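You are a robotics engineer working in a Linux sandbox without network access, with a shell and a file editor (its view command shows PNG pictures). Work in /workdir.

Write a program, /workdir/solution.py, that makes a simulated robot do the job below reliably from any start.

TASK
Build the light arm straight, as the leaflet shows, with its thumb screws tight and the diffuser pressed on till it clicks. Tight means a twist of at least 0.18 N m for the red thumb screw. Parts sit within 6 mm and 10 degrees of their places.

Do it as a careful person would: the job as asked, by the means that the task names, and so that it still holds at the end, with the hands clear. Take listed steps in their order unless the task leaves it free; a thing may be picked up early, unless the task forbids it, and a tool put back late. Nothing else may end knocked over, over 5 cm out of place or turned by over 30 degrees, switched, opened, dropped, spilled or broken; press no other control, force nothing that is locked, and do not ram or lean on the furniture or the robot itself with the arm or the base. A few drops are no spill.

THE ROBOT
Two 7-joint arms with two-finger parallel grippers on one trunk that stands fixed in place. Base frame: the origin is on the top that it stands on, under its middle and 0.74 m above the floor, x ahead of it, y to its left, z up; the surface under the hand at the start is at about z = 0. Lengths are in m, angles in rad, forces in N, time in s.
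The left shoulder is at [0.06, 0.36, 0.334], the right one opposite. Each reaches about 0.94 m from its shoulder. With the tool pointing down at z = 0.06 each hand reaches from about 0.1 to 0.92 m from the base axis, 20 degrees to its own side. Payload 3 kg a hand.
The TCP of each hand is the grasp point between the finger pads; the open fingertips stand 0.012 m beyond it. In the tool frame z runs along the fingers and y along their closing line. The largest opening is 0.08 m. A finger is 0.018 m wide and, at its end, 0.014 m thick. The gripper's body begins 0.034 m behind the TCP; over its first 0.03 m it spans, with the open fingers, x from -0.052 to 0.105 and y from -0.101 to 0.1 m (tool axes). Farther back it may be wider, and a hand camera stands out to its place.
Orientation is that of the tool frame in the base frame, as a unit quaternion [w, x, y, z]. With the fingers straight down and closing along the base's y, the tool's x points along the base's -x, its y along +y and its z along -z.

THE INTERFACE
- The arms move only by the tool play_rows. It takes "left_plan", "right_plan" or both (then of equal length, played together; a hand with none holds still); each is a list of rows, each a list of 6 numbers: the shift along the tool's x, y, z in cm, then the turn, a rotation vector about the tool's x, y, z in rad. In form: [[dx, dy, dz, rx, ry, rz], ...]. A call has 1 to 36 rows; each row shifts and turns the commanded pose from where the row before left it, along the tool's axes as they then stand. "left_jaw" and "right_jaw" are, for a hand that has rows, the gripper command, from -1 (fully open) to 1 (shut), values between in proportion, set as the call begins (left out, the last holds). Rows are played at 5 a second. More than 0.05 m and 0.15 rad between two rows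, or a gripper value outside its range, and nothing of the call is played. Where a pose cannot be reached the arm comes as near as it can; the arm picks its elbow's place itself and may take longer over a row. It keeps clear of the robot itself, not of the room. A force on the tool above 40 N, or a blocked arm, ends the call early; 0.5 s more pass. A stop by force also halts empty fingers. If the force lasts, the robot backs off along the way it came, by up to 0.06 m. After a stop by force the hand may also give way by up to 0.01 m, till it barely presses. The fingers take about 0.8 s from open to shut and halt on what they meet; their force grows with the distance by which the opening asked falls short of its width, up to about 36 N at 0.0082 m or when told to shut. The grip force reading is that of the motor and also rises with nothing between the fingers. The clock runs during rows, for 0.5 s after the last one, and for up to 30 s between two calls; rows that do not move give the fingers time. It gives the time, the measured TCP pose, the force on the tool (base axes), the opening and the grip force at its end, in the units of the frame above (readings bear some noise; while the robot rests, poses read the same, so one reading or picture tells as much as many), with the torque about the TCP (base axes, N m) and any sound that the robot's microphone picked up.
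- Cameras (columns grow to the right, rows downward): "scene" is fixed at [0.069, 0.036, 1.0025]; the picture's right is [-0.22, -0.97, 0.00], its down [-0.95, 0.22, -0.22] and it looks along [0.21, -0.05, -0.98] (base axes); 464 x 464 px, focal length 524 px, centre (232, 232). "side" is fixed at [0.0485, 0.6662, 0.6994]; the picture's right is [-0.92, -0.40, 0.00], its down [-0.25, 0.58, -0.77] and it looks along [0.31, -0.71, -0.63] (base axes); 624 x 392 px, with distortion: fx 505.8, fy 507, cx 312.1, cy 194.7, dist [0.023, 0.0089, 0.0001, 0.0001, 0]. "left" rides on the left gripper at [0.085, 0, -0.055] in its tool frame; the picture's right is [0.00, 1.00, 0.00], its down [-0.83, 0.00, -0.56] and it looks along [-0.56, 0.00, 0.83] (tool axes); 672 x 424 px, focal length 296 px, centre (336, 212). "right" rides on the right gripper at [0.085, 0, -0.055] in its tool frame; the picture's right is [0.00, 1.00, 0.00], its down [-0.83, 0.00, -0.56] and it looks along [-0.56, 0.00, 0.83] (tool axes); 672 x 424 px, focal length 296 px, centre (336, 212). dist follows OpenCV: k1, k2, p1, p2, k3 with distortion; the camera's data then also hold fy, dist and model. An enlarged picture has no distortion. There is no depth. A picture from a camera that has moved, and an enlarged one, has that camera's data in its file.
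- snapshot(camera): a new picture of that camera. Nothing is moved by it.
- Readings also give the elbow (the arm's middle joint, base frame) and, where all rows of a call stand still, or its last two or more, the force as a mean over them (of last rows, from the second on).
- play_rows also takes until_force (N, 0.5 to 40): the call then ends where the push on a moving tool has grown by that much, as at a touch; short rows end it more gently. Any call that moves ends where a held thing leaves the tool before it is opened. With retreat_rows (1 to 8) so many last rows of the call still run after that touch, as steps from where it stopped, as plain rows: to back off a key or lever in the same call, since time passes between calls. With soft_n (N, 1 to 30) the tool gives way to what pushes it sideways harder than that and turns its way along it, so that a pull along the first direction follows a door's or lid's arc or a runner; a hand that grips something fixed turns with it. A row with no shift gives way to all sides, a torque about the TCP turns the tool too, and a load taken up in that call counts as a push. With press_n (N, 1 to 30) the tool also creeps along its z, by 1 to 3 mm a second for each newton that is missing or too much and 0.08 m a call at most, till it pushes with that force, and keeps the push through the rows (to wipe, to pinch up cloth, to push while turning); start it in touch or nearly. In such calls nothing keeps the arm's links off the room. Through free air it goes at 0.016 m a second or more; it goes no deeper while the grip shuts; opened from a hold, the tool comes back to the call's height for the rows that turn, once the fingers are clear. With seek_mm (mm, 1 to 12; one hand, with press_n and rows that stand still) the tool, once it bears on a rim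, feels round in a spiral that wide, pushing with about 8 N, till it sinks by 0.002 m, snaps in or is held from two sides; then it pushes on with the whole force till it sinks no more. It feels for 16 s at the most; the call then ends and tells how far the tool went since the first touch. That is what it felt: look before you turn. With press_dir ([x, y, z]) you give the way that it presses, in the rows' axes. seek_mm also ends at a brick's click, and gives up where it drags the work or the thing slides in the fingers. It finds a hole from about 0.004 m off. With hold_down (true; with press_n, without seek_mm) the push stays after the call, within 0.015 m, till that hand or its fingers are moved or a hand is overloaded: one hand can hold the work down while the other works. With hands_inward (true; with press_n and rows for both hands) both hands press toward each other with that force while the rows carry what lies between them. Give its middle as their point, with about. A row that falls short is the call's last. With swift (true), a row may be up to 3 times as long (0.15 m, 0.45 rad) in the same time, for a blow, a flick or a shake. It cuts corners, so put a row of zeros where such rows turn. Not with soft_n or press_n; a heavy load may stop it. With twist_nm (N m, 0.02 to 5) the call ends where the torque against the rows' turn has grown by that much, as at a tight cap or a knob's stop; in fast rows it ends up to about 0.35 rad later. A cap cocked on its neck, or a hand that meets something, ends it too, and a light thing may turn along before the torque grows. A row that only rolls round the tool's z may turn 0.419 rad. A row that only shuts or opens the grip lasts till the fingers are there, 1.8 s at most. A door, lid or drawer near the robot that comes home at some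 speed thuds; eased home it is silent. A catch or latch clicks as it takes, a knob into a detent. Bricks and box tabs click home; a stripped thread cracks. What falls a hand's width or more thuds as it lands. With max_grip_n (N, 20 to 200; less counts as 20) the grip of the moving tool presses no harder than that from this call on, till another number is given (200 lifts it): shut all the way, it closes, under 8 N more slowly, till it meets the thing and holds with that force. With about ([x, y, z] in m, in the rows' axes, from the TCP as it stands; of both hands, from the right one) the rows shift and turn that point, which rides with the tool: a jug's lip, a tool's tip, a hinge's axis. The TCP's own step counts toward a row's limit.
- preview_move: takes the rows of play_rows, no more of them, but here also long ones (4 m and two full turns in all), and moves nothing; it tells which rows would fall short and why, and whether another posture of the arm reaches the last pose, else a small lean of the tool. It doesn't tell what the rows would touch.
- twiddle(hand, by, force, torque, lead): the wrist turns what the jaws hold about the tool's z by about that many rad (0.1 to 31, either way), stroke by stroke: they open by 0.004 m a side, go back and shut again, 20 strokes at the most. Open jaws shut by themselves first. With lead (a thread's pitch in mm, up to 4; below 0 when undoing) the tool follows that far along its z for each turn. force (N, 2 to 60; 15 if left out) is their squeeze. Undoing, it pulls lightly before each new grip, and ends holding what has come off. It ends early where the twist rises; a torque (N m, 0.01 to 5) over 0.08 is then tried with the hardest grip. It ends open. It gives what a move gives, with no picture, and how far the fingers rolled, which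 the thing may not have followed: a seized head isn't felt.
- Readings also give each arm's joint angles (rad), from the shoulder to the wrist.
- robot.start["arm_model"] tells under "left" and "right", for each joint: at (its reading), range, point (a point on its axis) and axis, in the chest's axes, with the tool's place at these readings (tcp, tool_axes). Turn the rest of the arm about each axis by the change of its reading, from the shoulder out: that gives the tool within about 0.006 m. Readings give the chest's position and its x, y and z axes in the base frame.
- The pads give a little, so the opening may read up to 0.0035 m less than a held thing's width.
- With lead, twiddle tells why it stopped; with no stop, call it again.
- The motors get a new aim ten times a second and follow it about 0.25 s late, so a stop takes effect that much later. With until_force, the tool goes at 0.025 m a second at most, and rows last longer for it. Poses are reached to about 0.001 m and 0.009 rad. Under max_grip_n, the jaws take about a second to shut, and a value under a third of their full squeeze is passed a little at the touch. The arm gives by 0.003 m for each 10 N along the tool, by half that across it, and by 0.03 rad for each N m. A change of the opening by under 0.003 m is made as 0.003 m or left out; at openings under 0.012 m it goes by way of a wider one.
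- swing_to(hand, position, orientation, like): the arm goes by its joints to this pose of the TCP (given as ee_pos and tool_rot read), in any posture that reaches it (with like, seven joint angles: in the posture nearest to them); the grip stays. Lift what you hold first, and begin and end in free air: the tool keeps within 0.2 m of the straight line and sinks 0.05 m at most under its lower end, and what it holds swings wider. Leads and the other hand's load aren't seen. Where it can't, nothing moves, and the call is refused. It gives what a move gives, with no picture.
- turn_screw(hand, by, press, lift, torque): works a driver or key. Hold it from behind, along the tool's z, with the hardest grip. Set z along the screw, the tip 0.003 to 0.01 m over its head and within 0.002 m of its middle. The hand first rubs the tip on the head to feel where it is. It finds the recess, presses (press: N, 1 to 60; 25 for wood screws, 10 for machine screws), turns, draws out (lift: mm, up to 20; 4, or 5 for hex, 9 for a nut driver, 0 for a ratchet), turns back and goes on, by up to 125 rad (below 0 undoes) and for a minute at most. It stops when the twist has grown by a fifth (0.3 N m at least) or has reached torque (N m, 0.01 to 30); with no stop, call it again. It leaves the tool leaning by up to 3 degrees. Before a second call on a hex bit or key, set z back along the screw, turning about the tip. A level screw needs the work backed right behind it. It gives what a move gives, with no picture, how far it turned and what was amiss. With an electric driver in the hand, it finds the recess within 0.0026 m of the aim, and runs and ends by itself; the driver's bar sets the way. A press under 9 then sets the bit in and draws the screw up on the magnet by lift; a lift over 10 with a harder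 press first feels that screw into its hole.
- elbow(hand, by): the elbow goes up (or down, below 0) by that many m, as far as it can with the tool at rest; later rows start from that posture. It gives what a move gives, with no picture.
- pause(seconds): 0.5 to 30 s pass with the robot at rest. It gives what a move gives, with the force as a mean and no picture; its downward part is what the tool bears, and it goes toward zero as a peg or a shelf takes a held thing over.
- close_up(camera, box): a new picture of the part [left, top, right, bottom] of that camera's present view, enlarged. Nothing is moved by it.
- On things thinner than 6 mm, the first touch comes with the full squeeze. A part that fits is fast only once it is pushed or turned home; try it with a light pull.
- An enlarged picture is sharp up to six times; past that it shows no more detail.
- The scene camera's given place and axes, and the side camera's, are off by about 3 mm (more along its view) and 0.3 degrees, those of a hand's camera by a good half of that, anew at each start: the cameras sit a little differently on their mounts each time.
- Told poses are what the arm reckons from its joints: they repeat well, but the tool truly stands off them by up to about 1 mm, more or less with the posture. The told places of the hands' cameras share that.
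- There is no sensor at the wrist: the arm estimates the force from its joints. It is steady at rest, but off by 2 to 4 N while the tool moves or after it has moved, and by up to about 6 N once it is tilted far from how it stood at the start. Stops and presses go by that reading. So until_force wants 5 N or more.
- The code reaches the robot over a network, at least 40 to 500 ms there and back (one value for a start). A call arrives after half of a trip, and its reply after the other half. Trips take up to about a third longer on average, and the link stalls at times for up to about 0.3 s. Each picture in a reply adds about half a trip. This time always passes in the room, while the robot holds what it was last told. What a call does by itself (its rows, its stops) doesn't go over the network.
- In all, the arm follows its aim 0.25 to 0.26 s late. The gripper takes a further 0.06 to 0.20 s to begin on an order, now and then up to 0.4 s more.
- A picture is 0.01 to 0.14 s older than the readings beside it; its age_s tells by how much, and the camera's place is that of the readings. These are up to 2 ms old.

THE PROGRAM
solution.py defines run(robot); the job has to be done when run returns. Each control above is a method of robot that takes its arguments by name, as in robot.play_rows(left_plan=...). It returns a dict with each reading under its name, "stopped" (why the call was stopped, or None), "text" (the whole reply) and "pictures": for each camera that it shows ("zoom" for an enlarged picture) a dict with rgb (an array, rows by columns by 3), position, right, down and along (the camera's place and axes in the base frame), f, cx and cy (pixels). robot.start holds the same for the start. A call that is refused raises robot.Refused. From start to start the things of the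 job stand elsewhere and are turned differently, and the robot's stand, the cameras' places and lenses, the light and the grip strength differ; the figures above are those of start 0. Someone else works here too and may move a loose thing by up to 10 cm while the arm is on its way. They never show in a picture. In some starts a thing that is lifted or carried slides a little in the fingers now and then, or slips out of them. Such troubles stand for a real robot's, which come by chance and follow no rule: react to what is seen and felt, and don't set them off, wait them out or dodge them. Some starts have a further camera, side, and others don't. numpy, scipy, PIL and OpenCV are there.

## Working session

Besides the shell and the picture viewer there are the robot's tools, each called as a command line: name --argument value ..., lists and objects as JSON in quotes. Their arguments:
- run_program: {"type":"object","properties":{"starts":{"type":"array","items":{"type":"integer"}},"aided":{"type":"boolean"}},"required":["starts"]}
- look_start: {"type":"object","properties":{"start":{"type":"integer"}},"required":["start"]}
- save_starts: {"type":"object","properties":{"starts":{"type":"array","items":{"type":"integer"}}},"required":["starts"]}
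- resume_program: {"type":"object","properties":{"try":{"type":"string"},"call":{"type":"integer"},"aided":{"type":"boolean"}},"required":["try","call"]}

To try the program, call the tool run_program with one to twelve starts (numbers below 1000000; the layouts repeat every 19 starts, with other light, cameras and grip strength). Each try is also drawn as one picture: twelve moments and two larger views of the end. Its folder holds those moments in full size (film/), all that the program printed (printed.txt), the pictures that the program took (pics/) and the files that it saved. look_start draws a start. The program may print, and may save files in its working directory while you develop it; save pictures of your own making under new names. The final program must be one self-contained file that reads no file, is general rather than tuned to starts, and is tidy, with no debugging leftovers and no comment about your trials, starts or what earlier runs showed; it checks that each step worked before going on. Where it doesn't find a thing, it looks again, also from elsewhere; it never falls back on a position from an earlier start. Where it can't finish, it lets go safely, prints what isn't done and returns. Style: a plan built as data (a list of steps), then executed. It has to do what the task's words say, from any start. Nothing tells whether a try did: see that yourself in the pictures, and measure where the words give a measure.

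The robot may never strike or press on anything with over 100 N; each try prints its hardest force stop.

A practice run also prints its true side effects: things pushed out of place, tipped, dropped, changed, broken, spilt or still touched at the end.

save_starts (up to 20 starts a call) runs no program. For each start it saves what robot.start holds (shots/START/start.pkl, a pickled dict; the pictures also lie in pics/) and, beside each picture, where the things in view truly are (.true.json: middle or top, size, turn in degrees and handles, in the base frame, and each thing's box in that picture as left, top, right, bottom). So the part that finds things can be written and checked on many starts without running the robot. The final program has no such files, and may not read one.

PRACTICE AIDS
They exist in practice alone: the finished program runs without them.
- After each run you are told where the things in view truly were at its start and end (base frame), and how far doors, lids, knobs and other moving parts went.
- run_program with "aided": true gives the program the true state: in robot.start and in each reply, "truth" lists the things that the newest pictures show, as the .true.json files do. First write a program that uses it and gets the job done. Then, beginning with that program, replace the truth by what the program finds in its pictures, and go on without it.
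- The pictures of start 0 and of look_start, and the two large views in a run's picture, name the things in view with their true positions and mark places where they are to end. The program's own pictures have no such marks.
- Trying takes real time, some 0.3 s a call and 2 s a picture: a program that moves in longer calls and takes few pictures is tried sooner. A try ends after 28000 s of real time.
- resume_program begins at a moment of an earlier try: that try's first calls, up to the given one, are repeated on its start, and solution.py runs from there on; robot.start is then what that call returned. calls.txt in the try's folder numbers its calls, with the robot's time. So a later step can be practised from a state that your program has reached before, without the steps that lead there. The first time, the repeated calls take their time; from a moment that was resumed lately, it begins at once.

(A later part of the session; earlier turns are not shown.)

```bash
cd /workdir && cat src/job.py
```

```text
# ---------------------------------------------------------------- handling
def need(condition, complaint, kind=Trouble):
    if not condition:
        raise kind(complaint)


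class Handler:
    """Picks things up, passes them on and puts them down."""

    def __init__(self, robot):
        self.world = World()
        self.arms = Arms(robot, self.world)
        self.eyes = Eyes(robot, self.arms, self.world)
        self.planner = Planner(self.arms, self.world)

    def holder_of(self, thing):
        return next((hand for hand in HANDS if self.arms.held[hand] is thing), None)

    def present_grasp(self, hand):
        return Grasp(inv(self.arms.hold[hand]), self.arms.opening(hand) + 0.5 * MM)

    @contextmanager
    def over(self, hand, tool, roll=0.0):
        """Brings the hand above a pose, and lifts it again whatever happens there."""
        self.arms.use(hand)
        need(self.arms.go(hand, [above(tool), tool], roll), f"the {hand} arm finds no way there")
        try:
            yield
        finally:
            self.arms.lift(hand)

    def approach(self, hand, tool, slack=0.7 * MM):
        """Moves carefully to a pose where nothing should be in the way."""
        need(not self.arms.line(hand, tool, until_force=10), f"the {hand} hand met something")
        self.arms.settle(hand, tool, slack=slack)

    def lower(self, hand, tool, force):
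        """Moves down to a pose or to a touch, and tells how far above the pose the tool ended."""
        self.arms.line(hand, tool, step=0.004, until_force=force)
        return self.arms.tool(hand)[2, 3] - tool[2, 3]

    def set_down(self, hand, tool):
        """Lowers a held thing, the last bit slowly, and tells how far above the pose the tool ended."""
        if not self.arms.line(hand, moved(tool, 4 * MM * way_up(tool)), step=0.004, until_force=8):
            self.arms.line(hand, moved(tool, -0.7 * MM * UP), step=0.001, until_force=8)
        return self.arms.tool(hand)[2, 3] - tool[2, 3]

    def grip(self, hand, thing, grasp):
        arms, opening = self.arms, self.arms.opening(hand)
        arms.jaws(hand, 0, max_grip_n=20 if thing.kind is DIFFUSER else 200)
        if not -4 * MM < arms.opening(hand) - grasp.width < 2 * MM:
            arms.jaws(hand, opening)
            raise Trouble(f"the {hand} hand did not get hold of the {thing.kind.name}")
        thing.T = arms.tool(hand) @ inv(grasp.tool)
        arms.take(hand, thing)

    def release(self, hand, opening):
        self.arms.take(hand, None)
        self.arms.jaws(hand, opening)

    def pick(self, thing, goal):
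        """Picks a thing up, unless a last look or a neighbour in the way calls for a new plan."""
        near = [other for other in self.world.loose if thing.distance(other.points).min() < 0.04]
        if not all(other.inspected for other in near):
            self.eyes.inspect(thing)
        visit = self.planner.picking(thing, goal)
        if visit is None:
            others = [other for other in near if other is not thing]
            if others and goal:
                return self.set_aside(min(others, key=lambda other: thing.distance(other.points).min()))
            return self.drag(thing)
        hand, before = visit.hand, thing.T
        with self.over(hand, visit.tool):
            self.arms.jaws(hand, visit.opening)
            need(self.eyes.refit(hand, thing, tilt=(0.05, 0.05, 0.1)) or self.eyes.recognise(hand, thing),
                 f"the {thing.kind.name} is no longer where it was")
            tool = self.planner.off_ground(carried(visit.tool, thing, before), visit.opening, 3 * MM)
            if (not within(gap(tool, visit.tool), 8 * MM, 0.13)
                    or min(self.planner.room(tool, visit.opening, [thing])) < 0.5 * MM):
                return
            self.arms.line(hand, above(tool))
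            self.approach(hand, tool)
            self.grip(hand, thing,
                      Grasp(inv(thing.T) @ carried(before @ visit.grasp.tool, thing, before), visit.grasp.width))
            thing.inspected = False
            self.arms.lift(hand)
            if not self.eyes.see_held(hand):
                self.set_down(hand, tool)
                self.release(hand, max(visit.opening, self.arms.opening(hand) + NARROW))
                raise Trouble(f"the {thing.kind.name} sat badly in the {hand} hand")

    def drag(self, thing):
        """Draws a thing that no hand can grip into the open."""
        found = self.planner.dragging(thing)
        need(found, f"no hand can get at the {thing.kind.name}")
        (visit, shift), before = found, thing.middle
        hand = visit.hand
        with self.over(hand, visit.tool):
            self.arms.jaws(hand, 0)
            need(self.eyes.refit(hand, thing, tilt=(0.05, 0.05, 0.1)),
                 f"the {thing.kind.name} is no longer where it was")
            tool = moved(visit.tool, thing.middle - before)
            self.approach(hand, moved(tool, 2 * MM * UP))
            self.arms.shift(hand, shift, step=0.004, press_n=7, press_dir=(-tool[2, :3]).tolist())
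            thing.T, thing.inspected = moved(thing.T, shift), False

    def put(self, visit):
        hand = visit.hand
        thing = self.arms.held[hand]
        with self.over(hand, visit.tool):
            before = thing.T
            seen = self.eyes.see_held(hand)
            tool = (visit.tool @ inv(self.arms.tool(hand)) @ inv(carried(np.eye(4), thing, before))
                    @ self.arms.tool(hand))
            self.arms.line(hand, above(tool))
            need(self.set_down(hand, tool) < 4.5 * MM or not seen,
                 f"something lies where the {thing.kind.name} should go")
            self.release(hand, visit.opening if seen else max(visit.opening, 0.04))

    def put_aside(self, hand):
        visit = self.planner.setting_aside(hand, self.arms.held[hand], self.present_grasp(hand))
        need(visit, f"there is no free place for the {self.arms.held[hand].kind.name}")
        self.put(visit)

    def set_aside(self, thing):
        for _ in range(4):
            self.pick(thing, None)
            if hand := self.holder_of(thing):
                return self.put_aside(hand)
        raise Trouble(f"the {thing.kind.name} can't be made out")

    def hand_over(self, giver, goal):
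        arms, taker, thing = self.arms, OTHER[giver], self.arms.held[giver]
        other = self.planner.taking_over(giver, thing, self.present_grasp(giver), goal)
        arms.use(giver)
        meetings = self.planner.meeting(giver, self.present_grasp(giver), other)
        if not any(arms.go(giver, [give]) for give in meetings[:3]):
            return self.put_aside(giver)
        need(self.eyes.see_held(giver), f"the {thing.kind.name} sits badly in the {giver} hand")
        other = self.planner.taking_over(giver, thing, self.present_grasp(giver), goal, offered=True)
        need(other, f"the {thing.kind.name} has slid in the {giver} hand")
        tool = thing.T @ other.tool
        arms.jaws(taker, other.width + WIDE)
        need(arms.go(taker, [tool @ STEP_BACK, tool]), f"the {taker} hand can't come to the {giver} one")
        leaving, way_out = taker, tool @ STEP_BACK
        try:
            for distance in (0.02, 0):
                before = thing.T
                need(self.eyes.see_offered(taker, thing), f"the {taker} hand does not see the {thing.kind.name}")
                tool = carried(tool, thing, before)
                self.approach(taker, tool @ pose([0, 0, -distance]))
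            self.grip(taker, thing, Grasp(inv(thing.T) @ tool, other.width))
            leaving, way_out = giver, arms.aim[giver] @ STEP_BACK
            self.release(giver, arms.opening(giver) + WIDE)
        finally:
            arms.line(leaving, way_out, step=0.012)
            arms.park(leaving)
        need(self.eyes.see_held(taker), f"the {thing.kind.name} sits badly in the {taker} hand")

    def fetch(self, thing, goal):
        """Gets a thing into a hand that can bring it to its goal, and tells how that hand does so."""
        for _ in range(10):
            hand = self.holder_of(thing)
            if hand is None:
                self.pick(thing, goal)
            elif visit := self.planner.placing([hand], thing, self.present_grasp(hand), goal, drop=2.5 * MM):
                return visit
            elif self.planner.taking_over(hand, thing, self.present_grasp(hand), goal):
                self.hand_over(hand, goal)
            else:
                self.put_aside(hand)
        raise Trouble(f"no grip is found that brings the {thing.kind.name} to its place")

    def make_way(self, kind, poses, tools, opening):
        """Looks round, moves what is in the way of these poses of a part and the hand, and returns the part to use."""
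        world = self.world
        self.eyes.survey()
        line = apply(world.board.T, np.linspace([0, 0, 0], [0.22, 0, 0], 23))
        parts = [thing for thing in world.loose if thing.kind is kind]
        need(parts, f"no {kind.name} is to be found")
        part = min(parts, key=lambda thing: (
            thing.distance(line).min() + 0.1 * self.arms.whim() - bool(self.holder_of(thing))))
        blockers = [thing for thing in world.loose if thing is not part and not self.holder_of(thing) and (
            any(Thing(kind, T).distance(thing.points).min() < 10 * MM for T in poses)
            or any(hand_distance(tool, opening, thing.points) < 2.5 * MM for tool in tools))]
        for hand in HANDS:
            held = self.arms.held[hand]
            if held and (blockers or held is not part or self.arms.failures > 2 or not self.eyes.see_held(hand)):
                self.put_aside(hand)
        for thing in blockers:
            self.set_aside(thing)
        return part


# ---------------------------------------------------------------- the job
RUN_UP = 25 * MM
SLIDE_HEIGHT = 20.5 * MM
SCREW_ENTRY = 12 * MM
SHANK = 17 * MM
TORQUE, PITCH = 0.27, 0.8
DIFFUSER_SEAT = 14 * MM
CLICK_FORCES = (32, 38)
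NUDGES = np.array([[0, 0, 0], [1, 0, 0], [-1, 0, 0], [0, 1, 0], [0, -1, 0]]) * MM
KNOB_GRASP = Grasp(tool_down([0, 0, 0.5 * MM], 0), 25.4 * MM)
SLIDER = "left"


def flat(T):
    """A pose laid flat on the board."""
    return pose([*T[:2, 3], BOARD_TOP]) @ turn(z=yaw_of(T))


class Builder(Handler):
    """The steps of the job. Each one checks its own result."""

    def links(self):
        return [thing for thing in self.world.built if thing.kind not in (SCREW, DIFFUSER)]

    def seat(self, base, kind):
        """The pose of a part that is joined to this one and keeps the light arm straight."""
        joint = flat(base.hole(base.kind.fork))[:3, 3]
        return frame(joint, UP, apply(self.world.board.T, [0.25, 0, 0]) - joint) @ pose([-kind.plug, 0, 0])

    def measure(self, hand, link, *terms):
        """Measures a part that lies flat on the board. False if it is not there."""
        link.T = flat(link.T)
        self.arms.note_hold(link)
        return self.eyes.refit(hand, link, *terms)

    def misfit(self, base, part):
        """How far a part's hinge hole and its heading are from where they should be."""
        seat = Thing(part.kind, self.seat(base, part.kind))
        return gap(flat(seat.hole(part.kind.plug)), flat(part.hole(part.kind.plug)))

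    def steer(self, base, part, lead):
        """Slides the held part on the board till it lies in line, this far out of its seat."""
        arms, seat = self.arms, self.seat(base, part.kind)
        there = seat @ pose([lead, 0, 0]) @ inv(flat(part.T)) @ arms.tool(SLIDER)
        tool = flat(there @ turn(y=np.pi)) @ tool_down([0, 0, SLIDE_HEIGHT], 0)
        if not arms.line(SLIDER, tool, step=0.003, until_force=15):
            arms.settle(SLIDER, tool, seat[:3, 0], 0.35 * MM)

    def get_ready(self):
        arms = self.arms
        for hand in HANDS:
            arms.shift(hand, max(0, PARKED[hand][2, 3] - arms.tool(hand)[2, 3]) * UP)
        for hand in HANDS:
            self.eyes.calibrate(hand)
        self.eyes.measure_grip(self.eyes.find_board())

    def slide_in(self, kind):
        """Lays an arm or the lamp before the open joint, and slides its prongs in."""
        arms, base = self.arms, self.links()[-1]
        grasp = Grasp(tool_down([0, 0, SLIDE_HEIGHT], 0), (46 if kind is LAMP else 15.4) * MM)
        lane = [self.seat(base, kind) @ pose([x, 0, 0]) for x in (0, RUN_UP)]
        part = self.make_way(kind, lane, [T @ grasp.tool for T in lane], grasp.width + WIDE)
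        if not self.holder_of(part):
            self.eyes.inspect(part)
        x, y, z = apply(inv(lane[0]), part.T[:3, 3])
        if not (-3 * MM < x < RUN_UP + 5 * MM and np.hypot(y, z) < 8 * MM and gap(part.T, lane[0])[1] < 0.2):
            self.put(self.fetch(part, Goal(lane[1:], MOST_LEAN)))
        with self.over(SLIDER, flat(part.T) @ grasp.tool):
            opening = grasp.width + (NARROW if kind is LAMP else WIDE)
            arms.jaws(SLIDER, opening)
            need(self.measure(SLIDER, part, 4 * MM, (0.004, 0.004, 0.1)),
                 f"the {kind.name} does not lie before the joint")
            need(self.measure(SLIDER, base), f"the {base.kind.name} is not in its place")
            tool = flat(part.T) @ grasp.tool
            arms.line(SLIDER, above(tool))
            self.approach(SLIDER, tool, 0.4 * MM)
            self.grip(SLIDER, part, grasp)
            try:
                self.join(base, part)
            finally:
                self.release(SLIDER, opening)
        part.inspected = False
        slack = min(1 + 0.15 * arms.failures, 2) * MM
        need(self.measure(SLIDER, part) and self.measure(SLIDER, base)
             and within(self.misfit(base, part), slack, 0.02), f"the {kind.name} does not sit right in its joint")
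        self.world.mount(part)

    def join(self, base, part):
        need(self.measure(SLIDER, part, 2 * MM), f"the {part.kind.name} sits badly in the hand")
        self.measure(SLIDER, base, 1 * MM, (0.002, 0.002, 0.005))
        lead = apply(inv(self.seat(base, part.kind)), part.T[:3, 3])[0]
        self.steer(base, part, lead)
        for _ in range(4):
            self.steer(base, part, 0)
            self.measure(SLIDER, part, 2 * MM)
            if within(self.misfit(base, part), 0.6 * MM, 0.01):
                return
        if not within(self.misfit(base, part), 3 * MM, 0.2):
            self.steer(base, part, RUN_UP)
            raise Trouble(f"the {part.kind.name} does not slide into its joint")

    def standing(self, depth):
        """The pose of a screw whose tip is this deep in the last joint."""
        part = self.links()[-1]
        return pose(part.hole(part.kind.plug)[:3, 3] + (SCREW_LENGTH - depth) * UP)

    def check_joint(self, hand):
        base, part = self.links()[-2:]
        need(self.measure(hand, part) and within(self.misfit(base, part), 5 * MM, 0.03),
             f"the {part.kind.name} has shifted in its joint", Undone)

    def insert(self, kind):
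        """Stands a thumb screw in the last joint."""
        arms, poses = self.arms, spun(self.standing(SCREW_ENTRY))
        screw = self.make_way(kind, [], [T @ KNOB_GRASP.tool for T in poses], KNOB_GRASP.width + WIDE)
        visit = self.fetch(screw, Goal(poses, 0.26))
        hand = visit.hand

        def tool_for(depth):
            return frame(self.standing(depth)[:3, 3], UP, screw.T[:3, 0]) @ inv(arms.hold[hand])

        with self.over(hand, visit.tool):
            self.check_joint(hand)
            for nudge in 1.2 * NUDGES:
                for height in (15 * MM, 4 * MM):
                    need(self.eyes.see_held(hand), f"the {kind.name} sits badly in the {hand} hand")
                    self.approach(hand, tool_for(-height))
                self.measure(hand, self.links()[-1], 1.5 * MM)
                arms.settle(hand, moved(tool_for(-4 * MM), nudge), slack=0.35 * MM)
                if self.lower(hand, moved(arms.aim[hand], -(SCREW_ENTRY + 5 * MM) * UP), 7) < 4.5 * MM:
                    self.release(hand, visit.opening)
                    return self.world.mount(screw)
                arms.line(hand, tool_for(-15 * MM))
            raise Undone(f"the {kind.name} does not go into the joint")

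    def tighten(self, kind):
        """Turns the screw in the last joint till it is tight."""
        arms, screw, part = self.arms, self.world.built[-1], self.links()[-1]
        goal = Goal(spun(self.standing(SCREW_ENTRY)), lean=0.1, roll=0.65)
        visit = self.planner.placing(HANDS, screw, KNOB_GRASP, goal)
        need(visit, f"no hand can get at the {kind.name}")
        hand, reply = visit.hand, {}
        with self.over(hand, visit.tool, goal.roll):
            arms.jaws(hand, KNOB_GRASP.width + WIDE, max_grip_n=200)
            need(self.measure(hand, part), f"the {part.kind.name} is not in its place")
            need(self.eyes.refit(hand, screw, 5 * MM, (0.03, 0.03, 0.3)),
                 f"the {kind.name} is not in the joint", Undone)
            top = [*self.standing(0)[:2, 3], screw.T[2, 3] + KNOB_GRASP.tool[2, 3]]
            self.approach(hand, pose(top, visit.tool[:3, :3]))
            for _ in range(4):
                reply = arms.call("twiddle", hand=hand, by=20, torque=TORQUE, lead=PITCH)
                arms.aim[hand] = arms.tool(hand)
                if reply["stopped"]:
                    break
        need("torque" in (reply["stopped"] or ""), f"the {kind.name} does not get tight")
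        screw.T = self.standing(SHANK)
        need(self.measure(hand, part) and self.eyes.refit(hand, screw, 5 * MM, (0.01, 0.01, 0.3))
             and screw.T[2, 3] - self.standing(SHANK)[2, 3] < 2.5 * MM, f"the {kind.name} is not down on the joint")
        screw.T = frame(self.standing(SHANK)[:3, 3], UP, screw.T[:3, 0])
        self.world.weld()

    def cap(self, kind):
        """Sets the diffuser on the lamp."""
        arms, lamp = self.arms, self.links()[-1]
        poses = spun(lamp.T @ pose(DIFFUSER_SEAT * UP))
        diffuser = self.make_way(kind, poses[:1], [poses[0] @ tool_down([0, 0, 14 * MM], 0)], 48 * MM + WIDE)
        visit = self.fetch(diffuser, Goal(poses, 0.6))
        hand = visit.hand

        def tool_for(height):
            return frame(lamp.T[:3, 3] + (DIFFUSER_SEAT + height) * UP, UP, diffuser.T[:3, 0]) @ inv(arms.hold[hand])

        with self.over(hand, visit.tool):
            need(self.measure(hand, lamp), f"the {lamp.kind.name} is not in its place")
            need(self.eyes.see_held(hand), f"the {kind.name} sits badly in the {hand} hand")
            for nudge in 1.5 * NUDGES:
                self.approach(hand, moved(tool_for(10 * MM), nudge), 0.45 * MM)
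                if self.lower(hand, moved(arms.aim[hand], -13 * MM * UP), 8) < 6.5 * MM:
                    self.release(hand, visit.opening)
                    return self.world.mount(diffuser)
                arms.line(hand, tool_for(15 * MM))
            raise Trouble(f"the {kind.name} does not go over the lamp's rim")

    def press(self, kind):
        """Presses the diffuser on till it clicks."""
        arms, diffuser, lamp = self.arms, self.world.built[-1], self.links()[-1]
        fingertips = Grasp(tool_down([0, 0, 28 * MM], 0), 0)
        visit = self.planner.placing(HANDS, diffuser, fingertips, Goal(spun(lamp.T @ pose(DIFFUSER_SEAT * UP)), 0.1))
        need(visit, f"no hand can get at the {kind.name}")
        hand = visit.hand
        with self.over(hand, visit.tool):
            arms.jaws(hand, 0)
            need(self.eyes.refit(hand, diffuser, 3 * MM, (0.05, 0.05, 0.03)),
                 f"the {kind.name} is not on the lamp", Undone)
            tool, before = pose(apply(diffuser.T, fingertips.tool[:3, 3]), visit.tool[:3, :3]), diffuser.T
            for force in CLICK_FORCES:
                self.approach(hand, moved(tool, 8 * MM * UP))
                self.lower(hand, moved(tool, -17 * MM * UP), force)
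                if clicked := "snap" in arms.heard or "click" in arms.heard:
                    break
        seated = self.eyes.refit(hand, diffuser, 3 * MM, (0.05, 0.05, 0.03)) and diffuser.T[2, 2] > 0.998
        sunk = seated and before[2, 3] - diffuser.T[2, 3] > 0.8 * MM
        need(clicked or sunk, f"the {kind.name} does not click on", Undone)

    def recover(self):
        """Makes ready for another try."""
        for thing in self.world.loose:
            thing.inspected = False

    def withdraw(self):
        """Puts down what is still held and takes the hands clear."""
        for hand in HANDS:
            if self.arms.held[hand]:
                self.put_aside(hand)
        for hand in HANDS:
            self.arms.park(hand)


PLAN = [
    ("find the board and the hand grip", Builder.get_ready),
    ("slide the long blue arm into the grip", Builder.slide_in, BLUE),
    ("stand the first thumb screw in its joint", Builder.insert, SCREW),
    ("tighten the first thumb screw", Builder.tighten, SCREW),
    ("slide the short gold arm into the blue one", Builder.slide_in, GOLD),
    ("stand the second thumb screw in its joint", Builder.insert, SCREW),
    ("tighten the second thumb screw", Builder.tighten, SCREW),
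    ("slide the lamp into the gold arm", Builder.slide_in, LAMP),
    ("stand the third thumb screw in its joint", Builder.insert, SCREW),
    ("tighten the third thumb screw", Builder.tighten, SCREW),
    ("set the diffuser on the lamp", Builder.cap, DIFFUSER),
    ("press the diffuser on till it clicks", Builder.press, DIFFUSER),
]
MOST_TRIES = 12


def run(robot):
    builder, done, tries = Builder(robot), 0, [0] * len(PLAN)
    while done < len(PLAN) and tries[done] < MOST_TRIES:
        words, action, *arguments = PLAN[done]
        builder.arms.failures = tries[done]
        try:
            action(builder, *arguments)
            print("Done:", words)
            done += 1
            builder.arms.start_afresh()
        except (Trouble, robot.Refused) as trouble:
            print(f"Trying to {words}: {trouble}")
            tries[done] += 1
            if isinstance(trouble, Undone):
                builder.world.unmount()
                done -= 1
            builder.recover()
    for _ in range(3):
        try:
            builder.withdraw()
            break
        except (Trouble, robot.Refused) as trouble:
            print("Trying to take the hands clear:", trouble)
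    for words, *_ in PLAN[done:]:
        print("Not done:", words)
```

```bash
cd /workdir && cat src/head.py src/world.py src/eyes.py; cat src/e14.py; cat tmp/tw.py; cat lg.sh; cat fk.sh
```

```text
"""Builds the light arm: grip, long blue arm, short gold arm and lamp in a straight line, three thumb screws, diffuser.

Every thing is a model made of convex pieces. The scene camera finds the things by colour, and the hands' cameras
measure them by fitting the models' outlines to enlarged pictures. A planner chooses the hand, the grasp and, where
a part lies the wrong way up, a hand-over. PLAN, at the end, lists the steps; each one checks its own result and is
tried anew, from a fresh look, when it fails.
"""
from contextlib import contextmanager
from copy import copy
from dataclasses import dataclass, replace
from functools import cached_property
from itertools import product

import cv2
import numpy as np
from scipy.linalg import block_diag
from scipy.spatial import ConvexHull, cKDTree
from scipy.spatial.transform import Rotation



# ---------------------------------------------------------------- what is where
PARTS = {SCREW: 3, BLUE: 1, GOLD: 1, LAMP: 1, DIFFUSER: 1}
SURE = 0.6
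MOUNTS = Kind("robot's mounts", {None: [lathe([(56, 0), (56, 70)], sides=12), block((-90, 78), (-30, 30), (0, 104))]
                                 + [block((-95, 140), (s * 265, s * 455), (0, 25)) for s in (1, -1)]})
DIFFUSER_FLIP = pose([0, 0, 10.8 * MM]) @ turn(x=np.pi)  # Turns it over within the same outline.
HOLDER_SEATS = [pose([x * MM, 68 * MM, 50.5 * MM]) for x in (99.5, 143.5, 187.5)]


class World:
    def __init__(self):
        self.board = self.holder = self.leaflet = None
        self.mounts = Thing(MOUNTS, np.eye(4))
        self.built, self.loose, self.wanted = [], [], dict(PARTS)

    def set_board(self, T):
        self.board, self.holder = Thing(BOARD, T), Thing(HOLDER, T)

    @property
    def room(self):
        """The far wall's x and the right wall's y."""
        return self.board.middle[:2] + [0.40, -0.62]

    def things(self, without=()):
        return [thing for thing in [self.holder] + self.built + self.loose if thing not in without]

    def missing(self, kind):
        return self.wanted[kind] - sum(thing.kind is kind for thing in self.loose)

    def forget(self, thing):
        self.loose = [other for other in self.loose if other is not thing]

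    def mount(self, thing):
        self.loose.remove(thing)
        self.built.append(thing)
        self.wanted[thing.kind] -= 1

    def unmount(self):
        self.loose.append(self.built.pop())
        self.wanted[self.loose[-1].kind] += 1

    def weld(self):
        """From now on the last link and its tight screw count as one thing."""
        link, screw = self.built[-2:]
        knob = [Solid(apply(inv(link.T) @ screw.T, piece.corners)) for piece in SCREW.layers["red"]]
        kind = Kind(link.kind.name, {"red": knob, **link.kind.layers}, plug=link.kind.plug, fork=link.kind.fork)
        self.built[-2:] = [Thing(kind, link.T)]

    def solids(self, without=()):
        return [pair for thing in self.things(without) + [self.leaflet, self.mounts] for pair in thing.solids]

    def inside_board(self, P):
        """How far within the board's edge these points are."""
        low, high = BOARD.corners.min(0), BOARD.corners.max(0)
        return -box_distance(apply(inv(self.board.T), P)[..., :2], low[:2], high[:2])

    def ground(self, P, margin=0.0):
        return np.where(self.inside_board(P) > -margin, BOARD_TOP, 0.0)

    def altitude(self, P):
        """How high a thing with these points floats above the ground. At the board's edge, either level will do."""
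        return np.clip(0, *((P[:, 2] - self.ground(P, margin)).min() for margin in (2.5 * MM, -2.5 * MM)))

    def on_table(self, P):
        return (P[..., 0] > 0.02) & (P[..., 0] < self.room[0]) & (P[..., 1] > self.room[1]) & (P[..., 1] < 0.55)

    def maps(self, view, hiders):
        """The evidence for loose things in a view."""
        ground = view.on_level(np.stack(np.mgrid[:view.shape[0], :view.shape[1]][::-1], -1), BOARD_TOP)
        grow = int(np.clip(2 * MM / view.pixel(view.on_level(view.centre, 0)), 1, 12))
        known = self.on_table(ground) & ~view.mask([pair for pair in hiders if pair[0] not in HOLDER.solids], grow)
        holder = view.mask(self.holder.solids, grow)
        maps = evidence(view, known & ~holder, self.inside_board(ground) > 0)
        maps["red"] += known * holder * np.clip(likeness("red", view.rgb) / 0.2, 0, 1)
        return maps

    def rested(self, view, kind, T, hiders):
        """Fits a thing once more, now with the knowledge that it lies on the ground."""
        up = max(kind.ups, key=lambda axis: axis @ T[2, :3])
        inside = self.inside_board(apply(T, kind.points))
        flat = kind is not SCREW and up @ T[2, :3] > 0.95 and not inside.min() < 2 * MM < inside.max() + 4 * MM
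        middle = apply(T, kind.middle)
        prior = pose(middle, rot(np.cross(T[:3, :3] @ up, UP)) if flat else np.eye(3)) @ pose(-middle) @ T
        ray = middle - view.eye
        prior = moved(prior, -ray / ray[2] * self.altitude(apply(prior, kind.points)))
        tilt = 0.004 if flat else 0.1
        return fit(view, kind, prior, hiders, 2 * MM, (5 * MM, 5 * MM, 1 * MM), (tilt, tilt, 0.2))

    def propped(self, P):
        """Whether a thing with these points lies off the ground, on the holder or on what has been built."""
        return (any(thing.distance(P).min() < 2 * MM for thing in [self.holder] + self.built)
                and bool(self.altitude(P) > 4 * MM))

    def plausibility(self, kind, T):
        """Near 1 for a pose in which a thing rests on the ground or in the holder; the usual ways up come first."""
        P = apply(T, kind.points)
        if kind is SCREW and T[2, 2] > 0.9 and self.holder.distance(P).min() < -5 * MM:
            return 1 / (1 + ((T - self.holder.T @ HOLDER_SEATS[0])[2, 3] / (8 * MM)) ** 2)
        usual = 1.0 if (T[2, 2] > 0.8) != (kind is SCREW) else 0.85 if kind is DIFFUSER else 0.92
        return usual * (0.85 if self.propped(P) else 1 / (1 + (self.altitude(P) / (8 * MM)) ** 2))

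    def identify(self, view, maps, kind, uv, hiders, known=()):
        """The best pose for a thing of this kind near a pixel, and how well it agrees with the picture."""
        place = view.on_level(uv, BOARD_TOP + 10 * MM)
        place[2] = self.ground(place)
        guesses = []
        for up in kind.ups:
            round_ = kind in (SCREW, DIFFUSER) and abs(up[2]) > 0.9
            tried = [match(view, maps, kind, kind.lying(up, yaw, place), kind.radius)
                     for yaw in np.arange(1 if round_ else 24) * np.pi / 12]
            best = int(np.argmax([total for total, _, _ in tried]))
            guesses += [tried[best]] + ([tried[best - 12]] if kind.fork else [])
        most, terms = max(total for total, _, _ in guesses), (hiders, 5 * MM, (8 * MM, 8 * MM, 4 * MM), (0.2,) * 3)
        free = [best_fit(view, kind, [T], *terms)
                for T in [T for total, _, T in guesses if total > 0.6 * most] + list(known)]
        if kind is DIFFUSER:
            free += [fit(view, kind, T @ DIFFUSER_FLIP, *terms) for T, _ in free]
        fits = [self.rested(view, kind, T, hiders) for T, _ in free]
        fits += [(T, share) for T, share in free if self.propped(apply(T, kind.points))]
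        for seat in HOLDER_SEATS if kind is SCREW else ():
            T = self.holder.T @ seat
            if np.linalg.norm(view.project(T[:3, 3]) - uv) * view.pixel(T[:3, 3]) < 0.025:
                fits.append(best_fit(view, kind, [T], hiders, 4 * MM, (2 * MM, 2 * MM, 1 * MM), (0.02, 0.02, 1)))
        sums = [match(view, maps, kind, T, 0) for T, _ in fits]
        most = max([1e-9] + [total for total, _, _ in sums])
        rated = [((share + total / most) / 2 * np.clip(filled / 0.4, 0, 1) * np.clip(share / 0.4, 0, 1)
                  * self.plausibility(kind, T), T) for (T, share), (total, filled, _) in zip(fits, sums)]
        return max(rated, key=lambda pair: pair[0], default=(0.0, None))

    def search(self, view, hiders):
        """Adds those of the missing things that lie well within the view to the loose ones."""
        maps = self.maps(view, hiders)
        for kind in PARTS:
            passed = 0
            while self.missing(kind) and passed < 3 and len(candidates := spots(view, maps, kind, passed + 1)) > passed:
                score, T = self.identify(view, maps, kind, candidates[passed], hiders)
                if score < SURE or not view.shows(view.project(apply(T, kind.extremes)), 3).all():
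                    passed += 1
                    continue
                self.loose.append(Thing(kind, T))
                hiders = hiders + self.loose[-1].solids
                covered = view.mask(self.loose[-1].solids, 2)
                for image in maps.values():
                    image[covered] = 0


# ---------------------------------------------------------------- looking
FLAT = dict(shift=(0.02, 0.02, 0.1 * MM), tilt=(0.001, 0.001, 0.1))
TABLE_HALVES = [np.array([[x, side * y, 0] for x in (0.1, 0.58) for y in (-0.06, 0.42)]) for side in (1, -1)]
LOOKOUTS = [(hand, tool_down([x, side * y, 0.3], side * heading)) for x, y, heading in (
    (0.35, 0.12, 0), (0.3, 0.0, -1.6), (0.35, 0.36, 0), (0.3, 0.05, 3.1), (0.36, 0.3, 1.6))
    for hand, side in (("left", 1), ("right", -1))]


def slides(T, tool):
    """Poses that a thing may have slid to from T between the pads."""
    return [tool @ pose([x, 0, z]) @ turn(y=angle) @ inv(tool) @ T
            for x, z, angle in product((-6 * MM, 0, 6 * MM), (0, 5 * MM), (-0.3, 0, 0.3))]


class Eyes:
    """Finds and measures things with the cameras, allowing for how each one really sits on its mount."""

    def __init__(self, robot, arms, world):
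        self.robot, self.arms, self.world = robot, arms, world
        self.lens, self.told, self.grey = {}, {}, {}
        self.error = {camera: np.eye(4) for camera in ("scene",) + HANDS}

    def carrier(self, camera):
        return np.eye(4) if camera == "scene" else self.arms.tool(camera)

    def expected(self, camera, carrier):
        """The geometry of the camera's whole view with its hand at that pose."""
        return View(self.lens[camera], carrier @ self.error[camera] @ self.told[camera], self.grey[camera])

    def hiders(self, camera, *without):
        return self.world.solids(without) + self.arms.solids(camera)

    def view(self, camera, points=None, border=0.0):
        """A new picture, enlarged to show these points with a border round them."""
        self.arms.call("pause", seconds=0.5)
        if camera not in self.lens:
            picture = self.lens[camera] = self.robot.snapshot(camera=camera)["pictures"][camera]
            self.told[camera] = inv(self.carrier(camera)) @ camera_pose(picture)
            self.grey[camera] = np.full(3, np.median(picture["rgb"]))
        whole = self.expected(camera, self.carrier(camera))
        size = np.array(whole.shape[::-1])
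        low, span = np.zeros(2), size
        if points is not None:
            uv = whole.project(points)
            extent = np.ptp(uv, axis=0) + 2 * border / abs(whole.pixel(points.mean(0)))
            span = size * np.clip((extent / size).max(), 1 / 6, 1)
            low = np.clip((uv.min(0) + uv.max(0) - span) / 2, 0, size - span)
        box = np.round([*low, *(low + span)]).astype(int).tolist()
        picture = self.robot.close_up(camera=camera, box=box)["pictures"]["zoom"]
        told = self.told[camera]
        view = View(picture, camera_pose(picture) @ inv(told) @ self.error[camera] @ told, self.grey[camera])
        if self.world.leaflet:
            bare = view.mask(self.world.board.solids) & ~view.mask(self.hiders(camera), 5)
            if bare.mean() > 0.15:
                self.grey[camera] = np.median(picture["rgb"][bare], axis=0)
        return View(picture, view.camera, self.grey[camera])

    def calibrate(self, hand):
        """Learns from the pads of its open hand where a camera really sits."""
        self.arms.jaws(hand, 0.08)
        kind = pads(self.arms.opening(hand))
        for heading in (0, 0.8, -0.8):
            if not self.arms.go(hand, [tool_down(PARKED[hand][:3, 3] - [0.12, 0, 0.02], heading)]):
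                continue
            view = self.view(hand, apply(self.arms.tool(hand), kind.corners), 8 * MM)
            T = self.arms.tool(hand)
            for reach in (7 * MM, 3 * MM):
                T, share = fit(view, kind, T, (), reach, (3 * MM,) * 3, (0.001,) * 3)
            if share > 0.5:
                self.error[hand] = inv(T) @ self.arms.tool(hand) @ self.error[hand]
                return self.arms.park(hand)
        raise Trouble(f"the {hand} camera does not see its fingers")

    def find_board(self):
        """Finds the board, which carries the grip and the screw holder, and the leaflet behind it."""
        for camera in ("scene", "scene") + HANDS:
            if camera != "scene":
                self.arms.use(camera)
                self.arms.go(camera, [tool_down([0.32, 0, 0.42], 0)])
            view = self.view(camera, np.vstack(TABLE_HALVES) if camera == "scene" else None)
            hiders = self.arms.solids(camera)
            plate = find_plate(view, (0.24, 0.54), (0.2, 0.5), np.radians(np.arange(-6, 7, 2)))
            T = moved(plate @ turn(z=-np.pi / 2) @ pose(-BOARD.middle * [1, 1, 0]), BOARD_TOP * UP)
            self.grey[camera] = np.median(view.picture["rgb"][view.mask(Thing(BOARD, T).solids)], axis=0)
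            view = View(view.picture, view.camera, self.grey[camera])
            T, share = fit(view, BOARD, T, hiders, 8 * MM, **FLAT)
            foot = find_plate(view, (0.06, 0.42), plate[0, 3] + np.array([0.15, 0.3]),
                              np.radians(np.arange(-12, 13, 2)))
            foot, foot_share = fit(view, LEAFLET, foot @ pose([-0.03, 0, 0]), hiders, 10 * MM, **FLAT)
            if share > 0.4 and foot_share > 0.15:
                self.world.set_board(T)
                self.world.built, self.world.leaflet = [Thing(GRIP, T)], Thing(LEAFLET, foot)
                return camera
        raise Trouble("the board and the leaflet are not to be seen")

    def measure_grip(self, camera):
        """Measures the grip from close by, and makes the camera that found the board agree."""
        world, grip = self.world, self.world.built[0]
        for hand, heading in (("left", 0), ("left", -1.5), ("right", 0), ("right", 1.5)):
            self.arms.use(hand)
            if not self.arms.go(hand, [tool_down(grip.middle * [1, 1, 0] + [-0.02, 0, HOVER], heading)]):
                continue
            view = self.view(hand, grip.points, 15 * MM)
            T = grip.T
            for reach in (12 * MM, 6 * MM, 2 * MM):
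                T, share = fit(view, GRIP, T, self.hiders(hand, grip), reach,
                               (0.02, 0.02, 0.5 * MM), (0.002, 0.002, 0.1))
            if share > 0.5:
                level = pose([*T[:2, 3], BOARD_TOP]) @ turn(z=yaw_of(T))
                change = level @ inv(grip.T)
                if camera == "scene":
                    self.error[camera] = change @ self.error[camera]
                grip.T, world.leaflet.T = T, change @ world.leaflet.T
                return world.set_board(level)
        raise Trouble("the hand grip is not in its cradle")

    def survey(self):
        """Brings the loose things up to date, from above and, for any that are missing, with the hands' cameras."""
        world = self.world
        for hand in HANDS:
            self.arms.park(hand)
        held = [thing for thing in world.loose if thing in self.arms.held.values()]
        known, world.loose = [thing for thing in world.loose if thing not in held], list(held)
        for half in TABLE_HALVES:
            world.search(self.view("scene", half), self.hiders("scene"))
        for old in known[:]:
            for i, new in enumerate(world.loose):
                if new.kind is old.kind and new not in held and old.distance(new.points).max() < 7 * MM:
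                    world.loose[i] = old if old.inspected else new
                    known.remove(old)
                    break
        for old in known:
            if world.missing(old.kind):
                world.loose.append(old)
        for hand, tool in LOOKOUTS:
            if any(world.missing(kind) for kind in PARTS) and not self.arms.held[hand]:
                self.arms.use(hand)
                if self.arms.go(hand, [tool]):
                    world.search(self.view(hand), self.hiders(hand))

    def recognise(self, hand, thing):
        """Finds out anew how a loose thing lies, if the hand's camera sees it near where it was."""
        view = self.view(hand, thing.points, 15 * MM)
        hiders = self.hiders(hand, thing)
        maps = self.world.maps(view, hiders)
        score, T = self.world.identify(view, maps, thing.kind, view.project(thing.middle), hiders, [thing.T])
        if score >= SURE:
            thing.T, thing.inspected = T, True
        return score >= SURE

    def vantages(self, thing):
        """Hands and tool poses for a look at a thing, best first: unhidden, in an easy posture, from a telling side."""
        options, points = [], thing.points[::9]
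        others = self.world.solids([thing])
        length = thing.T[:3, 2 if thing.kind is SCREW else 0] * (thing.kind is not DIFFUSER)
        slant = 0.8 if thing.kind is SCREW else 0
        for heading in np.arange(12) * np.pi / 6:
            way = np.array([np.cos(heading), np.sin(heading), 0])
            for ahead, cost in ((0.04, 0), (0, 0.3), (0.08, 0.7), (-0.04, 1)):
                tool = tool_down(thing.middle * [1, 1, 0] - ahead * way + (HOVER + 0.005) * UP, heading)
                view = self.expected("left", tool)
                cost += 6 * hidden(view, points, in_the_way(view, thing.kind, thing.T, others), 2 * MM).mean()
                cost += 2 * (abs(way @ length) - slant) ** 2 + self.arms.whim()
                options += [(cost + found[1], hand, tool) for hand in HANDS
                            if not self.arms.held[hand] and (found := self.arms.postures(hand, [tool], alone=True))]
        return [option[1:] for option in sorted(options, key=lambda option: option[0])]

    def inspect(self, thing):
        """Measures a loose thing and its near neighbours from close by."""
        tried = []
        for hand, tool in self.vantages(thing):
            if len(tried) == 2:
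                break
            if any(gap(tool, other)[1] < 0.8 for other in tried):
                continue
            self.arms.use(hand)
            if not self.arms.go(hand, [tool]):
                continue
            if self.recognise(hand, thing):
                whole = self.expected(hand, tool)
                for other in self.world.loose:
                    if (not other.inspected and thing.distance(other.points).min() < 0.04
                            and whole.shows(whole.project(other.points)).all()):
                        self.recognise(hand, other)
                return
            tried.append(tool)
        self.world.forget(thing)
        raise Trouble(f"the {thing.kind.name} is no longer where it was")

    def refit(self, hand, thing, reach=3 * MM, tilt=(0.004, 0.004, 0.03)):
        """Measures a thing whose pose is nearly known. False if it is not there."""
        view = self.view(hand, thing.points, 2 * reach)
        terms = self.hiders(hand, thing), reach, (reach, reach, reach / 3), tilt
        jointed = thing in self.world.built
        T, share = best_fit(view, thing.kind, [thing.T], *terms, jointed=jointed)
        if share < 0.78:
            beside = [moved(thing.T, reach * np.array([np.cos(a), np.sin(a), 0])) for a in np.arange(6) * np.pi / 3]
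            second = best_fit(view, thing.kind, beside, *terms, jointed=jointed)
            T, share = max((T, share + 0.05), second, key=lambda pair: pair[1])
        if share > 0.45:
            thing.T = T
            self.arms.note_hold(thing)
        return share > 0.45

    def see_held(self, hand):
        """Measures how a thing sits in the hand. False if it can't be made out."""
        thing, tool = self.arms.held[hand], self.arms.tool(hand)
        view = self.view(hand, thing.points, 10 * MM)
        if abs(self.arms.opening(hand) - self.arms.gauge[hand]) > 3.5 * MM:
            return False
        spindle = thing.kind is SCREW and abs(thing.T[:3, 2] @ tool[:3, 1]) < 0.7
        axes = frame((0, 0, 0), thing.T[:3, 2], np.cross(tool[:3, 1], thing.T[:3, 2])) if spindle else tool
        terms = (self.arms.solids(hand), 4 * MM, (4 * MM, MM, 4 * MM), (0.02, 0.2, 0.3 if spindle else 0.02),
                 axes[:3, :3])
        T, share = best_fit(view, thing.kind, [thing.T], *terms)
        if share < 0.65:
            T, share = max((T, share + 0.1), best_fit(view, thing.kind, slides(thing.T, tool), *terms),
                           key=lambda pair: pair[1])
        if share > 0.4:
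            thing.T = T
            self.arms.note_hold(thing)
        return share > 0.4

    def see_offered(self, hand, thing):
        """Measures where the thing that the other hand holds is, as this hand reckons it. False if it isn't there."""
        view = self.view(hand, thing.points, 8 * MM)
        terms = self.arms.solids(hand), 5 * MM, (2 * MM,) * 3, (0.02, 0.02, 0.3 if thing.kind is SCREW else 0.02)
        T, share = best_fit(view, thing.kind, [thing.T], *terms, thing.T[:3, :3])
        if share < 0.65:
            T, share = best_fit(view, thing.kind, slides(thing.T, self.arms.tool(OTHER[hand])), *terms, thing.T[:3, :3])
        if share > 0.4:
            thing.T = T
            self.arms.note_hold(thing)
        return share > 0.4

# harness: every step that carries something fails once with the thing in the hand
_seen = set()
_fetch = Handler.fetch
def _fetch_once(self, thing, goal):
    visit = _fetch(self, thing, goal)
    key = (thing.kind.name, len(self.world.built))
    if key not in _seen:
        _seen.add(key)
        raise (Undone if thing.kind is SCREW and len(self.world.built) != 3 else Trouble)("FORCED")
    return visit
Handler.fetch = _fetch_once
exec(open('/workdir/dev.py').read())
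r=Rec('029_start99',75)
for hand in HANDS:
    s=1 if hand=='left' else -1
    for x,y,z in ((0.36,0.37,0.13),(0.40,0.37,0.13),(0.43,0.37,0.13),(0.40,0.33,0.13),(0.40,0.30,0.13),(0.36,0.30,0.13),(0.33,0.28,0.13)):
        out=[]
        for h in (0,1.57,-1.57,3.14):
            T=tool_down([x,s*y,z],h); f=r.arms.postures(hand,[T],alone=True)
            out.append('%d/%s'%(len(easy(postures(hand,T),0)), f and '%.1f q4 %.2f'%(f[1],f[0][0][3])))
        print(hand,x,y,z,out)
#!/bin/bash
# usage: lg.sh run [from] [to]
grep -v "^ *[0-9.]* pause" runs/$1/log.txt | cut -c1-${W:-210} | sed -n "${2:-1},${3:-10000}p"
#!/bin/bash
# usage: fk.sh layouts...
cd /workdir; printf "%s\n" "$@" | OMP_NUM_THREADS=1 xargs -P2 -I{} sh -c 'python3 fake.py {} > tmp/fk{}.out 2>&1'
for l in "$@"; do echo "== $l: $(grep -c ^Done tmp/fk$l.out) done; $(grep ^layout tmp/fk$l.out); aside $(grep -c ^ASIDE tmp/fk$l/log.txt) meet $(grep -c ^MEETING tmp/fk$l/log.txt)"; grep -v "^Done\|^layout\|^   [a-z]" tmp/fk$l.out | cut -c1-170 | uniq -c | head -${H:-8}; done
```

```bash
cd /workdir && ls runs | tail -14; cat runs/029_start94/printed.txt | head -40; grep -n -i "drag" runs/029_start94/log.txt | head -20; cat src/debug.py | head -90
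```

```text
028_start89
028_start90
029_start100
029_start101
029_start102
029_start91
029_start92
029_start93
029_start94
029_start95
029_start96
029_start97
029_start98
029_start99
Done: find the board and the hand grip
Trying to slide the long blue arm into the grip: FORCED
Trying to slide the long blue arm into the grip: the long blue arm slipped out of the right hand
Trying to slide the long blue arm into the grip: no grip is found that brings the long blue arm to its place
Done: slide the long blue arm into the grip
Trying to stand the first thumb screw in its joint: FORCED
Done: slide the long blue arm into the grip
Done: stand the first thumb screw in its joint
Done: tighten the first thumb screw
Trying to slide the short gold arm into the blue one: FORCED
Done: slide the short gold arm into the blue one
Trying to stand the second thumb screw in its joint: FORCED
Done: stand the second thumb screw in its joint
Done: tighten the second thumb screw
Trying to slide the lamp into the gold arm: the video lamp slipped out of the right hand
Trying to slide the lamp into the gold arm: FORCED
Done: slide the lamp into the gold arm
Trying to stand the third thumb screw in its joint: FORCED
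Done: slide the lamp into the gold arm
Done: stand the third thumb screw in its joint
Done: tighten the third thumb screw
Trying to set the diffuser on the lamp: FORCED
Done: set the diffuser on the lamp
Done: press the diffuser on till it clicks
193:DRAGGING long blue arm right tool [ 535.4 -457.8   31. ] z [ 0.  0. -1.] y [1. 0. 0.] lean 0 open 14 cost 0.33 | grasp [0. 0. 0.] z [0. 0. 1.] w 0.0 [-60.   0.   0.] [3.8s cpu]
217:DRAGGING long blue arm right tool [ 487.6 -457.5   30.9] z [ 0.  0. -1.] y [1. 0. 0.] lean 0 open 14 cost 0.31 | grasp [0. 0. 0.] z [0. 0. 1.] w 0.0 [60.  0.  0.] [3.5s cpu]
247:DRAGGING long blue arm right tool [ 541.9 -457.7   30.9] z [ 0.  0. -1.] y [1. 0. 0.] lean 0 open 14 cost 0.26 | grasp [0. 0. 0.] z [0. 0. 1.] w 0.0 [-60.   0.   0.] [4.2s cpu]
271:DRAGGING long blue arm right tool [ 494.8 -457.5   30.8] z [ 0.  0. -1.] y [ 0.87 -0.5   0.  ] lean 0 open 14 cost 0.39 | grasp [0. 0. 0.] z [0. 0. 1.] w 0.0 [15. 26.  0.] [3.8s cpu]
301:DRAGGING long blue arm right tool [ 505.9 -438.4   30.8] z [ 0.  0. -1.] y [0.87 0.5  0.  ] lean 0 open 14 cost 0.30 | grasp [0. 0. 0.] z [0. 0. 1.] w 0.0 [-26. -15.   0.] [3.8s cpu]
333:DRAGGING long blue arm right tool [ 489.1 -448.3   31. ] z [ 0.  0. -1.] y [1. 0. 0.] lean 0 open 14 cost 0.31 | grasp [0. 0. 0.] z [0. 0. 1.] w 0.0 [30.  0.  0.] [3.9s cpu]
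357:DRAGGING long blue arm right tool [ 505.7 -449.2   30.7] z [ 0.  0. -1.] y [1. 0. 0.] lean 0 open 14 cost 0.32 | grasp [0. 0. 0.] z [0. 0. 1.] w 0.0 [-60.   0.   0.] [3.9s cpu]
381:DRAGGING long blue arm right tool [ 460.5 -449.2   30.8] z [ 0.  0. -1.] y [0.87 0.5  0.  ] lean 0 open 14 cost 0.40 | grasp [0. 0. 0.] z [0. 0. 1.] w 0.0 [-30.  52.   0.] [3.9s cpu]


# ================================================================ development add-on (not part of the final program)
import pickle as _pk, time as _time, sys as _sys
np.set_printoptions(precision=4, suppress=True, linewidth=170)
_LOG = open("log.txt", "w")
_N = dict(view=0, call=0)
def log(*a):
    print(*a, file=_LOG, flush=True)
def desc(T):
    return '%s yaw %.2f up %s' % (np.round(T[:3, 3] * 1000, 2), np.degrees(yaw_of(T)), np.round(T[2, :3], 3))
_call = Arms.call
def _logged_call(self, control, **k):
    t0 = _time.time()
    try:
        r = _call(self, control, **k)
    except self.robot.Refused as e:
        log('   REFUSED', control, {a: np.round(b, 3) if a in ('position', 'like') else b for a, b in k.items() if 'plan' not in a}, str(e)[:200]); raise
    h = k.get('hand') or ('left' if 'left_plan' in k else 'right')
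    opt = {a: (len(b) if 'plan' in a else b) for a, b in k.items() if a not in ('position', 'orientation', 'like', 'hand')}
    log('  %6.1f %s %s %s -> %s F%s w %.4f gf %.0f' % (r['time_s'], control, h, opt, np.round(np.array(r[h + '_ee_pos']) * 1000, 1), r[h + '_contact_force'], r[h + '_gripper_width'], r[h + '_gripper_force']),
        ('q%s' % np.round(r[h + '_joint angles'], 2)) if control == 'swing_to' else '', '(%.1fs)' % (_time.time() - t0))
    known = ('hardest press', 'stops so far', 'time_s', 'left_', 'right_', 'chest', 'left joints', 'right joints')
    for l in r['text'].split('\n'):
        if l and not l.startswith(known): log('         >>', l[:260])
    if r['stopped']: log('         stopped:', r['stopped'])
    return r
Arms.call = _logged_call
_view = Eyes.view
def _logged_view(self, camera, points=None, border=0.0):
    v = _view(self, camera, points, border)
    _N['view'] += 1; v.number = _N['view']
    w = self.world
    pic = dict(v.picture); pic['rgb'] = cv2.imencode('.png', pic['rgb'])[1]
    _pk.dump(dict(picture=pic, camera=v.camera, grey=v.grey, name=camera, error=self.error[camera],
                  reading={k: x for k, x in self.arms.reading.items() if k not in ('pictures', 'arm_model')},
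                  board=w.board and w.board.T, leaflet=w.leaflet and w.leaflet.T,
                  built=[(t.kind.name, t.T) for t in w.built], knobs=[[p.corners for p in t.kind.layers.get("red", ())] if t.kind is not SCREW else [] for t in w.built], loose=[(t.kind.name, t.T) for t in w.loose]), open('v%03d.pkl' % v.number, 'wb'))
    log('  view %d %s f %.0f' % (v.number, camera, v.f))
    return v
Eyes.view = _logged_view
def _wrap(cls, name, before=None, after=None):
    old = getattr(cls, name)
    def new(self, *a, **k):
        t0 = _time.process_time()
        if before: log(before(self, *a, **k))
        r = old(self, *a, **k)
        if after: log(after(self, r, *a, **k), '[%.1fs cpu]' % (_time.process_time() - t0))
        return r
    setattr(cls, name, new)
def _vd(v):
    if not v: return 'None'
    return '%s tool %s z %s y %s lean %.0f open %.0f cost %.2f | grasp %s z %s w %.1f' % (v.hand, np.round(v.tool[:3, 3] * 1000, 1), np.round(v.tool[:3, 2], 2), np.round(v.tool[:3, 1], 2), np.degrees(lean_of(v.tool)), v.opening * 1000, v.cost, np.round(v.grasp.tool[:3, 3] * 1000, 1), np.round(v.grasp.tool[:3, 2], 2), v.grasp.width * 1000)
_last = {}
_bf = best_fit
def best_fit(view, kind, guesses, *terms, **k):
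    r = _bf(view, kind, guesses, *terms, **k); first = _last.get('view') != getattr(view, 'number', 0)
    if first or r[1] > _last['share']: _last.update(share=r[1], guess=guesses[0] if first else _last['guess'], n=len(guesses), T=r[0], terms=terms[1:], view=getattr(view, 'number', 0))
    return r
def _fd(t):
    d = _last['T'] @ inv(_last['guess']); m = apply(_last['guess'], t.kind.middle)
    _pk.dump(dict(kind=t.kind.name, **_last), open('f%03d.pkl' % _N['view'], 'wb'))
    return '%s share %.2f (%d) %s moved %s %.1fdeg' % (t.kind.name, _last['share'], _last['n'], desc(t.T), np.round((apply(d, m) - m) * 1000, 2), np.degrees(gap(d, np.eye(4))[1]))
def _hd(s, h): return 'hold %s axis %s' % (np.round(s.arms.hold[h][:3, 3] * 1000, 2), np.round(s.arms.hold[h][:3, 2], 3))
_id = World.identify
def _ident(self, view, maps, kind, *a):
    r = _id(self, view, maps, kind, *a); log('     identify', kind.name, '%.2f' % r[0], desc(r[1]) if r[1] is not None else None)
    if r[1] is not None: _pk.dump(dict(kind=kind.name, T=r[1], share=r[0]), open('f%03d.pkl' % _N['view'], 'wb'))
    return r
World.identify = _ident
_wrap(Eyes, 'refit', after=lambda s, r, h, t, *a, **k: 'REFIT %s %s' % (r, _fd(t)))
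_wrap(Eyes, 'see_held', after=lambda s, r, h: 'HELD %s %s %s' % (r, _fd(s.arms.held[h]), _hd(s, h)))
_wrap(Eyes, 'see_offered', after=lambda s, r, h, t: 'OFFERED %s %s' % (r, _fd(t)))
_wrap(Eyes, 'calibrate', after=lambda s, r, h: 'CALIBRATED %s %s %s' % (h, np.round(s.error[h][:3, 3] * 1000, 2), np.round(rotvec(s.error[h][:3, :3]) * 1000, 1)))
_wrap(Eyes, 'measure_grip', after=lambda s, r, c: 'GRIP %s leaflet %s scene error %s' % (desc(s.world.built[0].T), desc(s.world.leaflet.T), desc(s.error['scene'])))
_wrap(Eyes, 'survey', before=lambda s: 'SURVEY', after=lambda s, r: 'SURVEYED ' + '; '.join('%s %s%s' % (t.kind.name.split()[1], np.round(t.middle * 1000), '*' * t.inspected) for t in s.world.loose))
_wrap(Eyes, 'inspect', before=lambda s, t: 'INSPECT %s %s' % (t.kind.name, desc(t.T)), after=lambda s, r, t: 'INSPECTED')
_wrap(Planner, 'picking', after=lambda s, r, t, g: 'PICKING %s %s: %s' % (t.kind.name, 'goal' if g else 'aside', _vd(r)))
_wrap(Planner, 'setting_aside', after=lambda s, r, *a: 'ASIDE %s' % _vd(r))
_wrap(Planner, 'meeting', after=lambda s, r, g, a, b: 'MEETING %s %d spread %.0f %s' % (g, len(r), np.degrees(np.arccos(np.clip(a.tool[:3, 2] @ b.tool[:3, 2], -1, 1))), r and np.round(r[0][:3, 2], 2)))
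_wrap(Handler, 'fetch', after=lambda s, r, t, g: 'FETCHED %s' % _vd(r))
_wrap(Builder, 'misfit', after=lambda s, r, b, p: '     misfit %.2f mm %.2f deg' % (r[0] * 1000, np.degrees(r[1])))
_print = print
def print(*a, **k):
    _print(*a, **k)
    if 'file' not in k: log('=====', *a)
_wrap(Planner, 'dragging', after=lambda s, r, t: 'DRAGGING %s %s %s' % (t.kind.name, r and _vd(r[0]), r and np.round(r[1] * 1000)))
```

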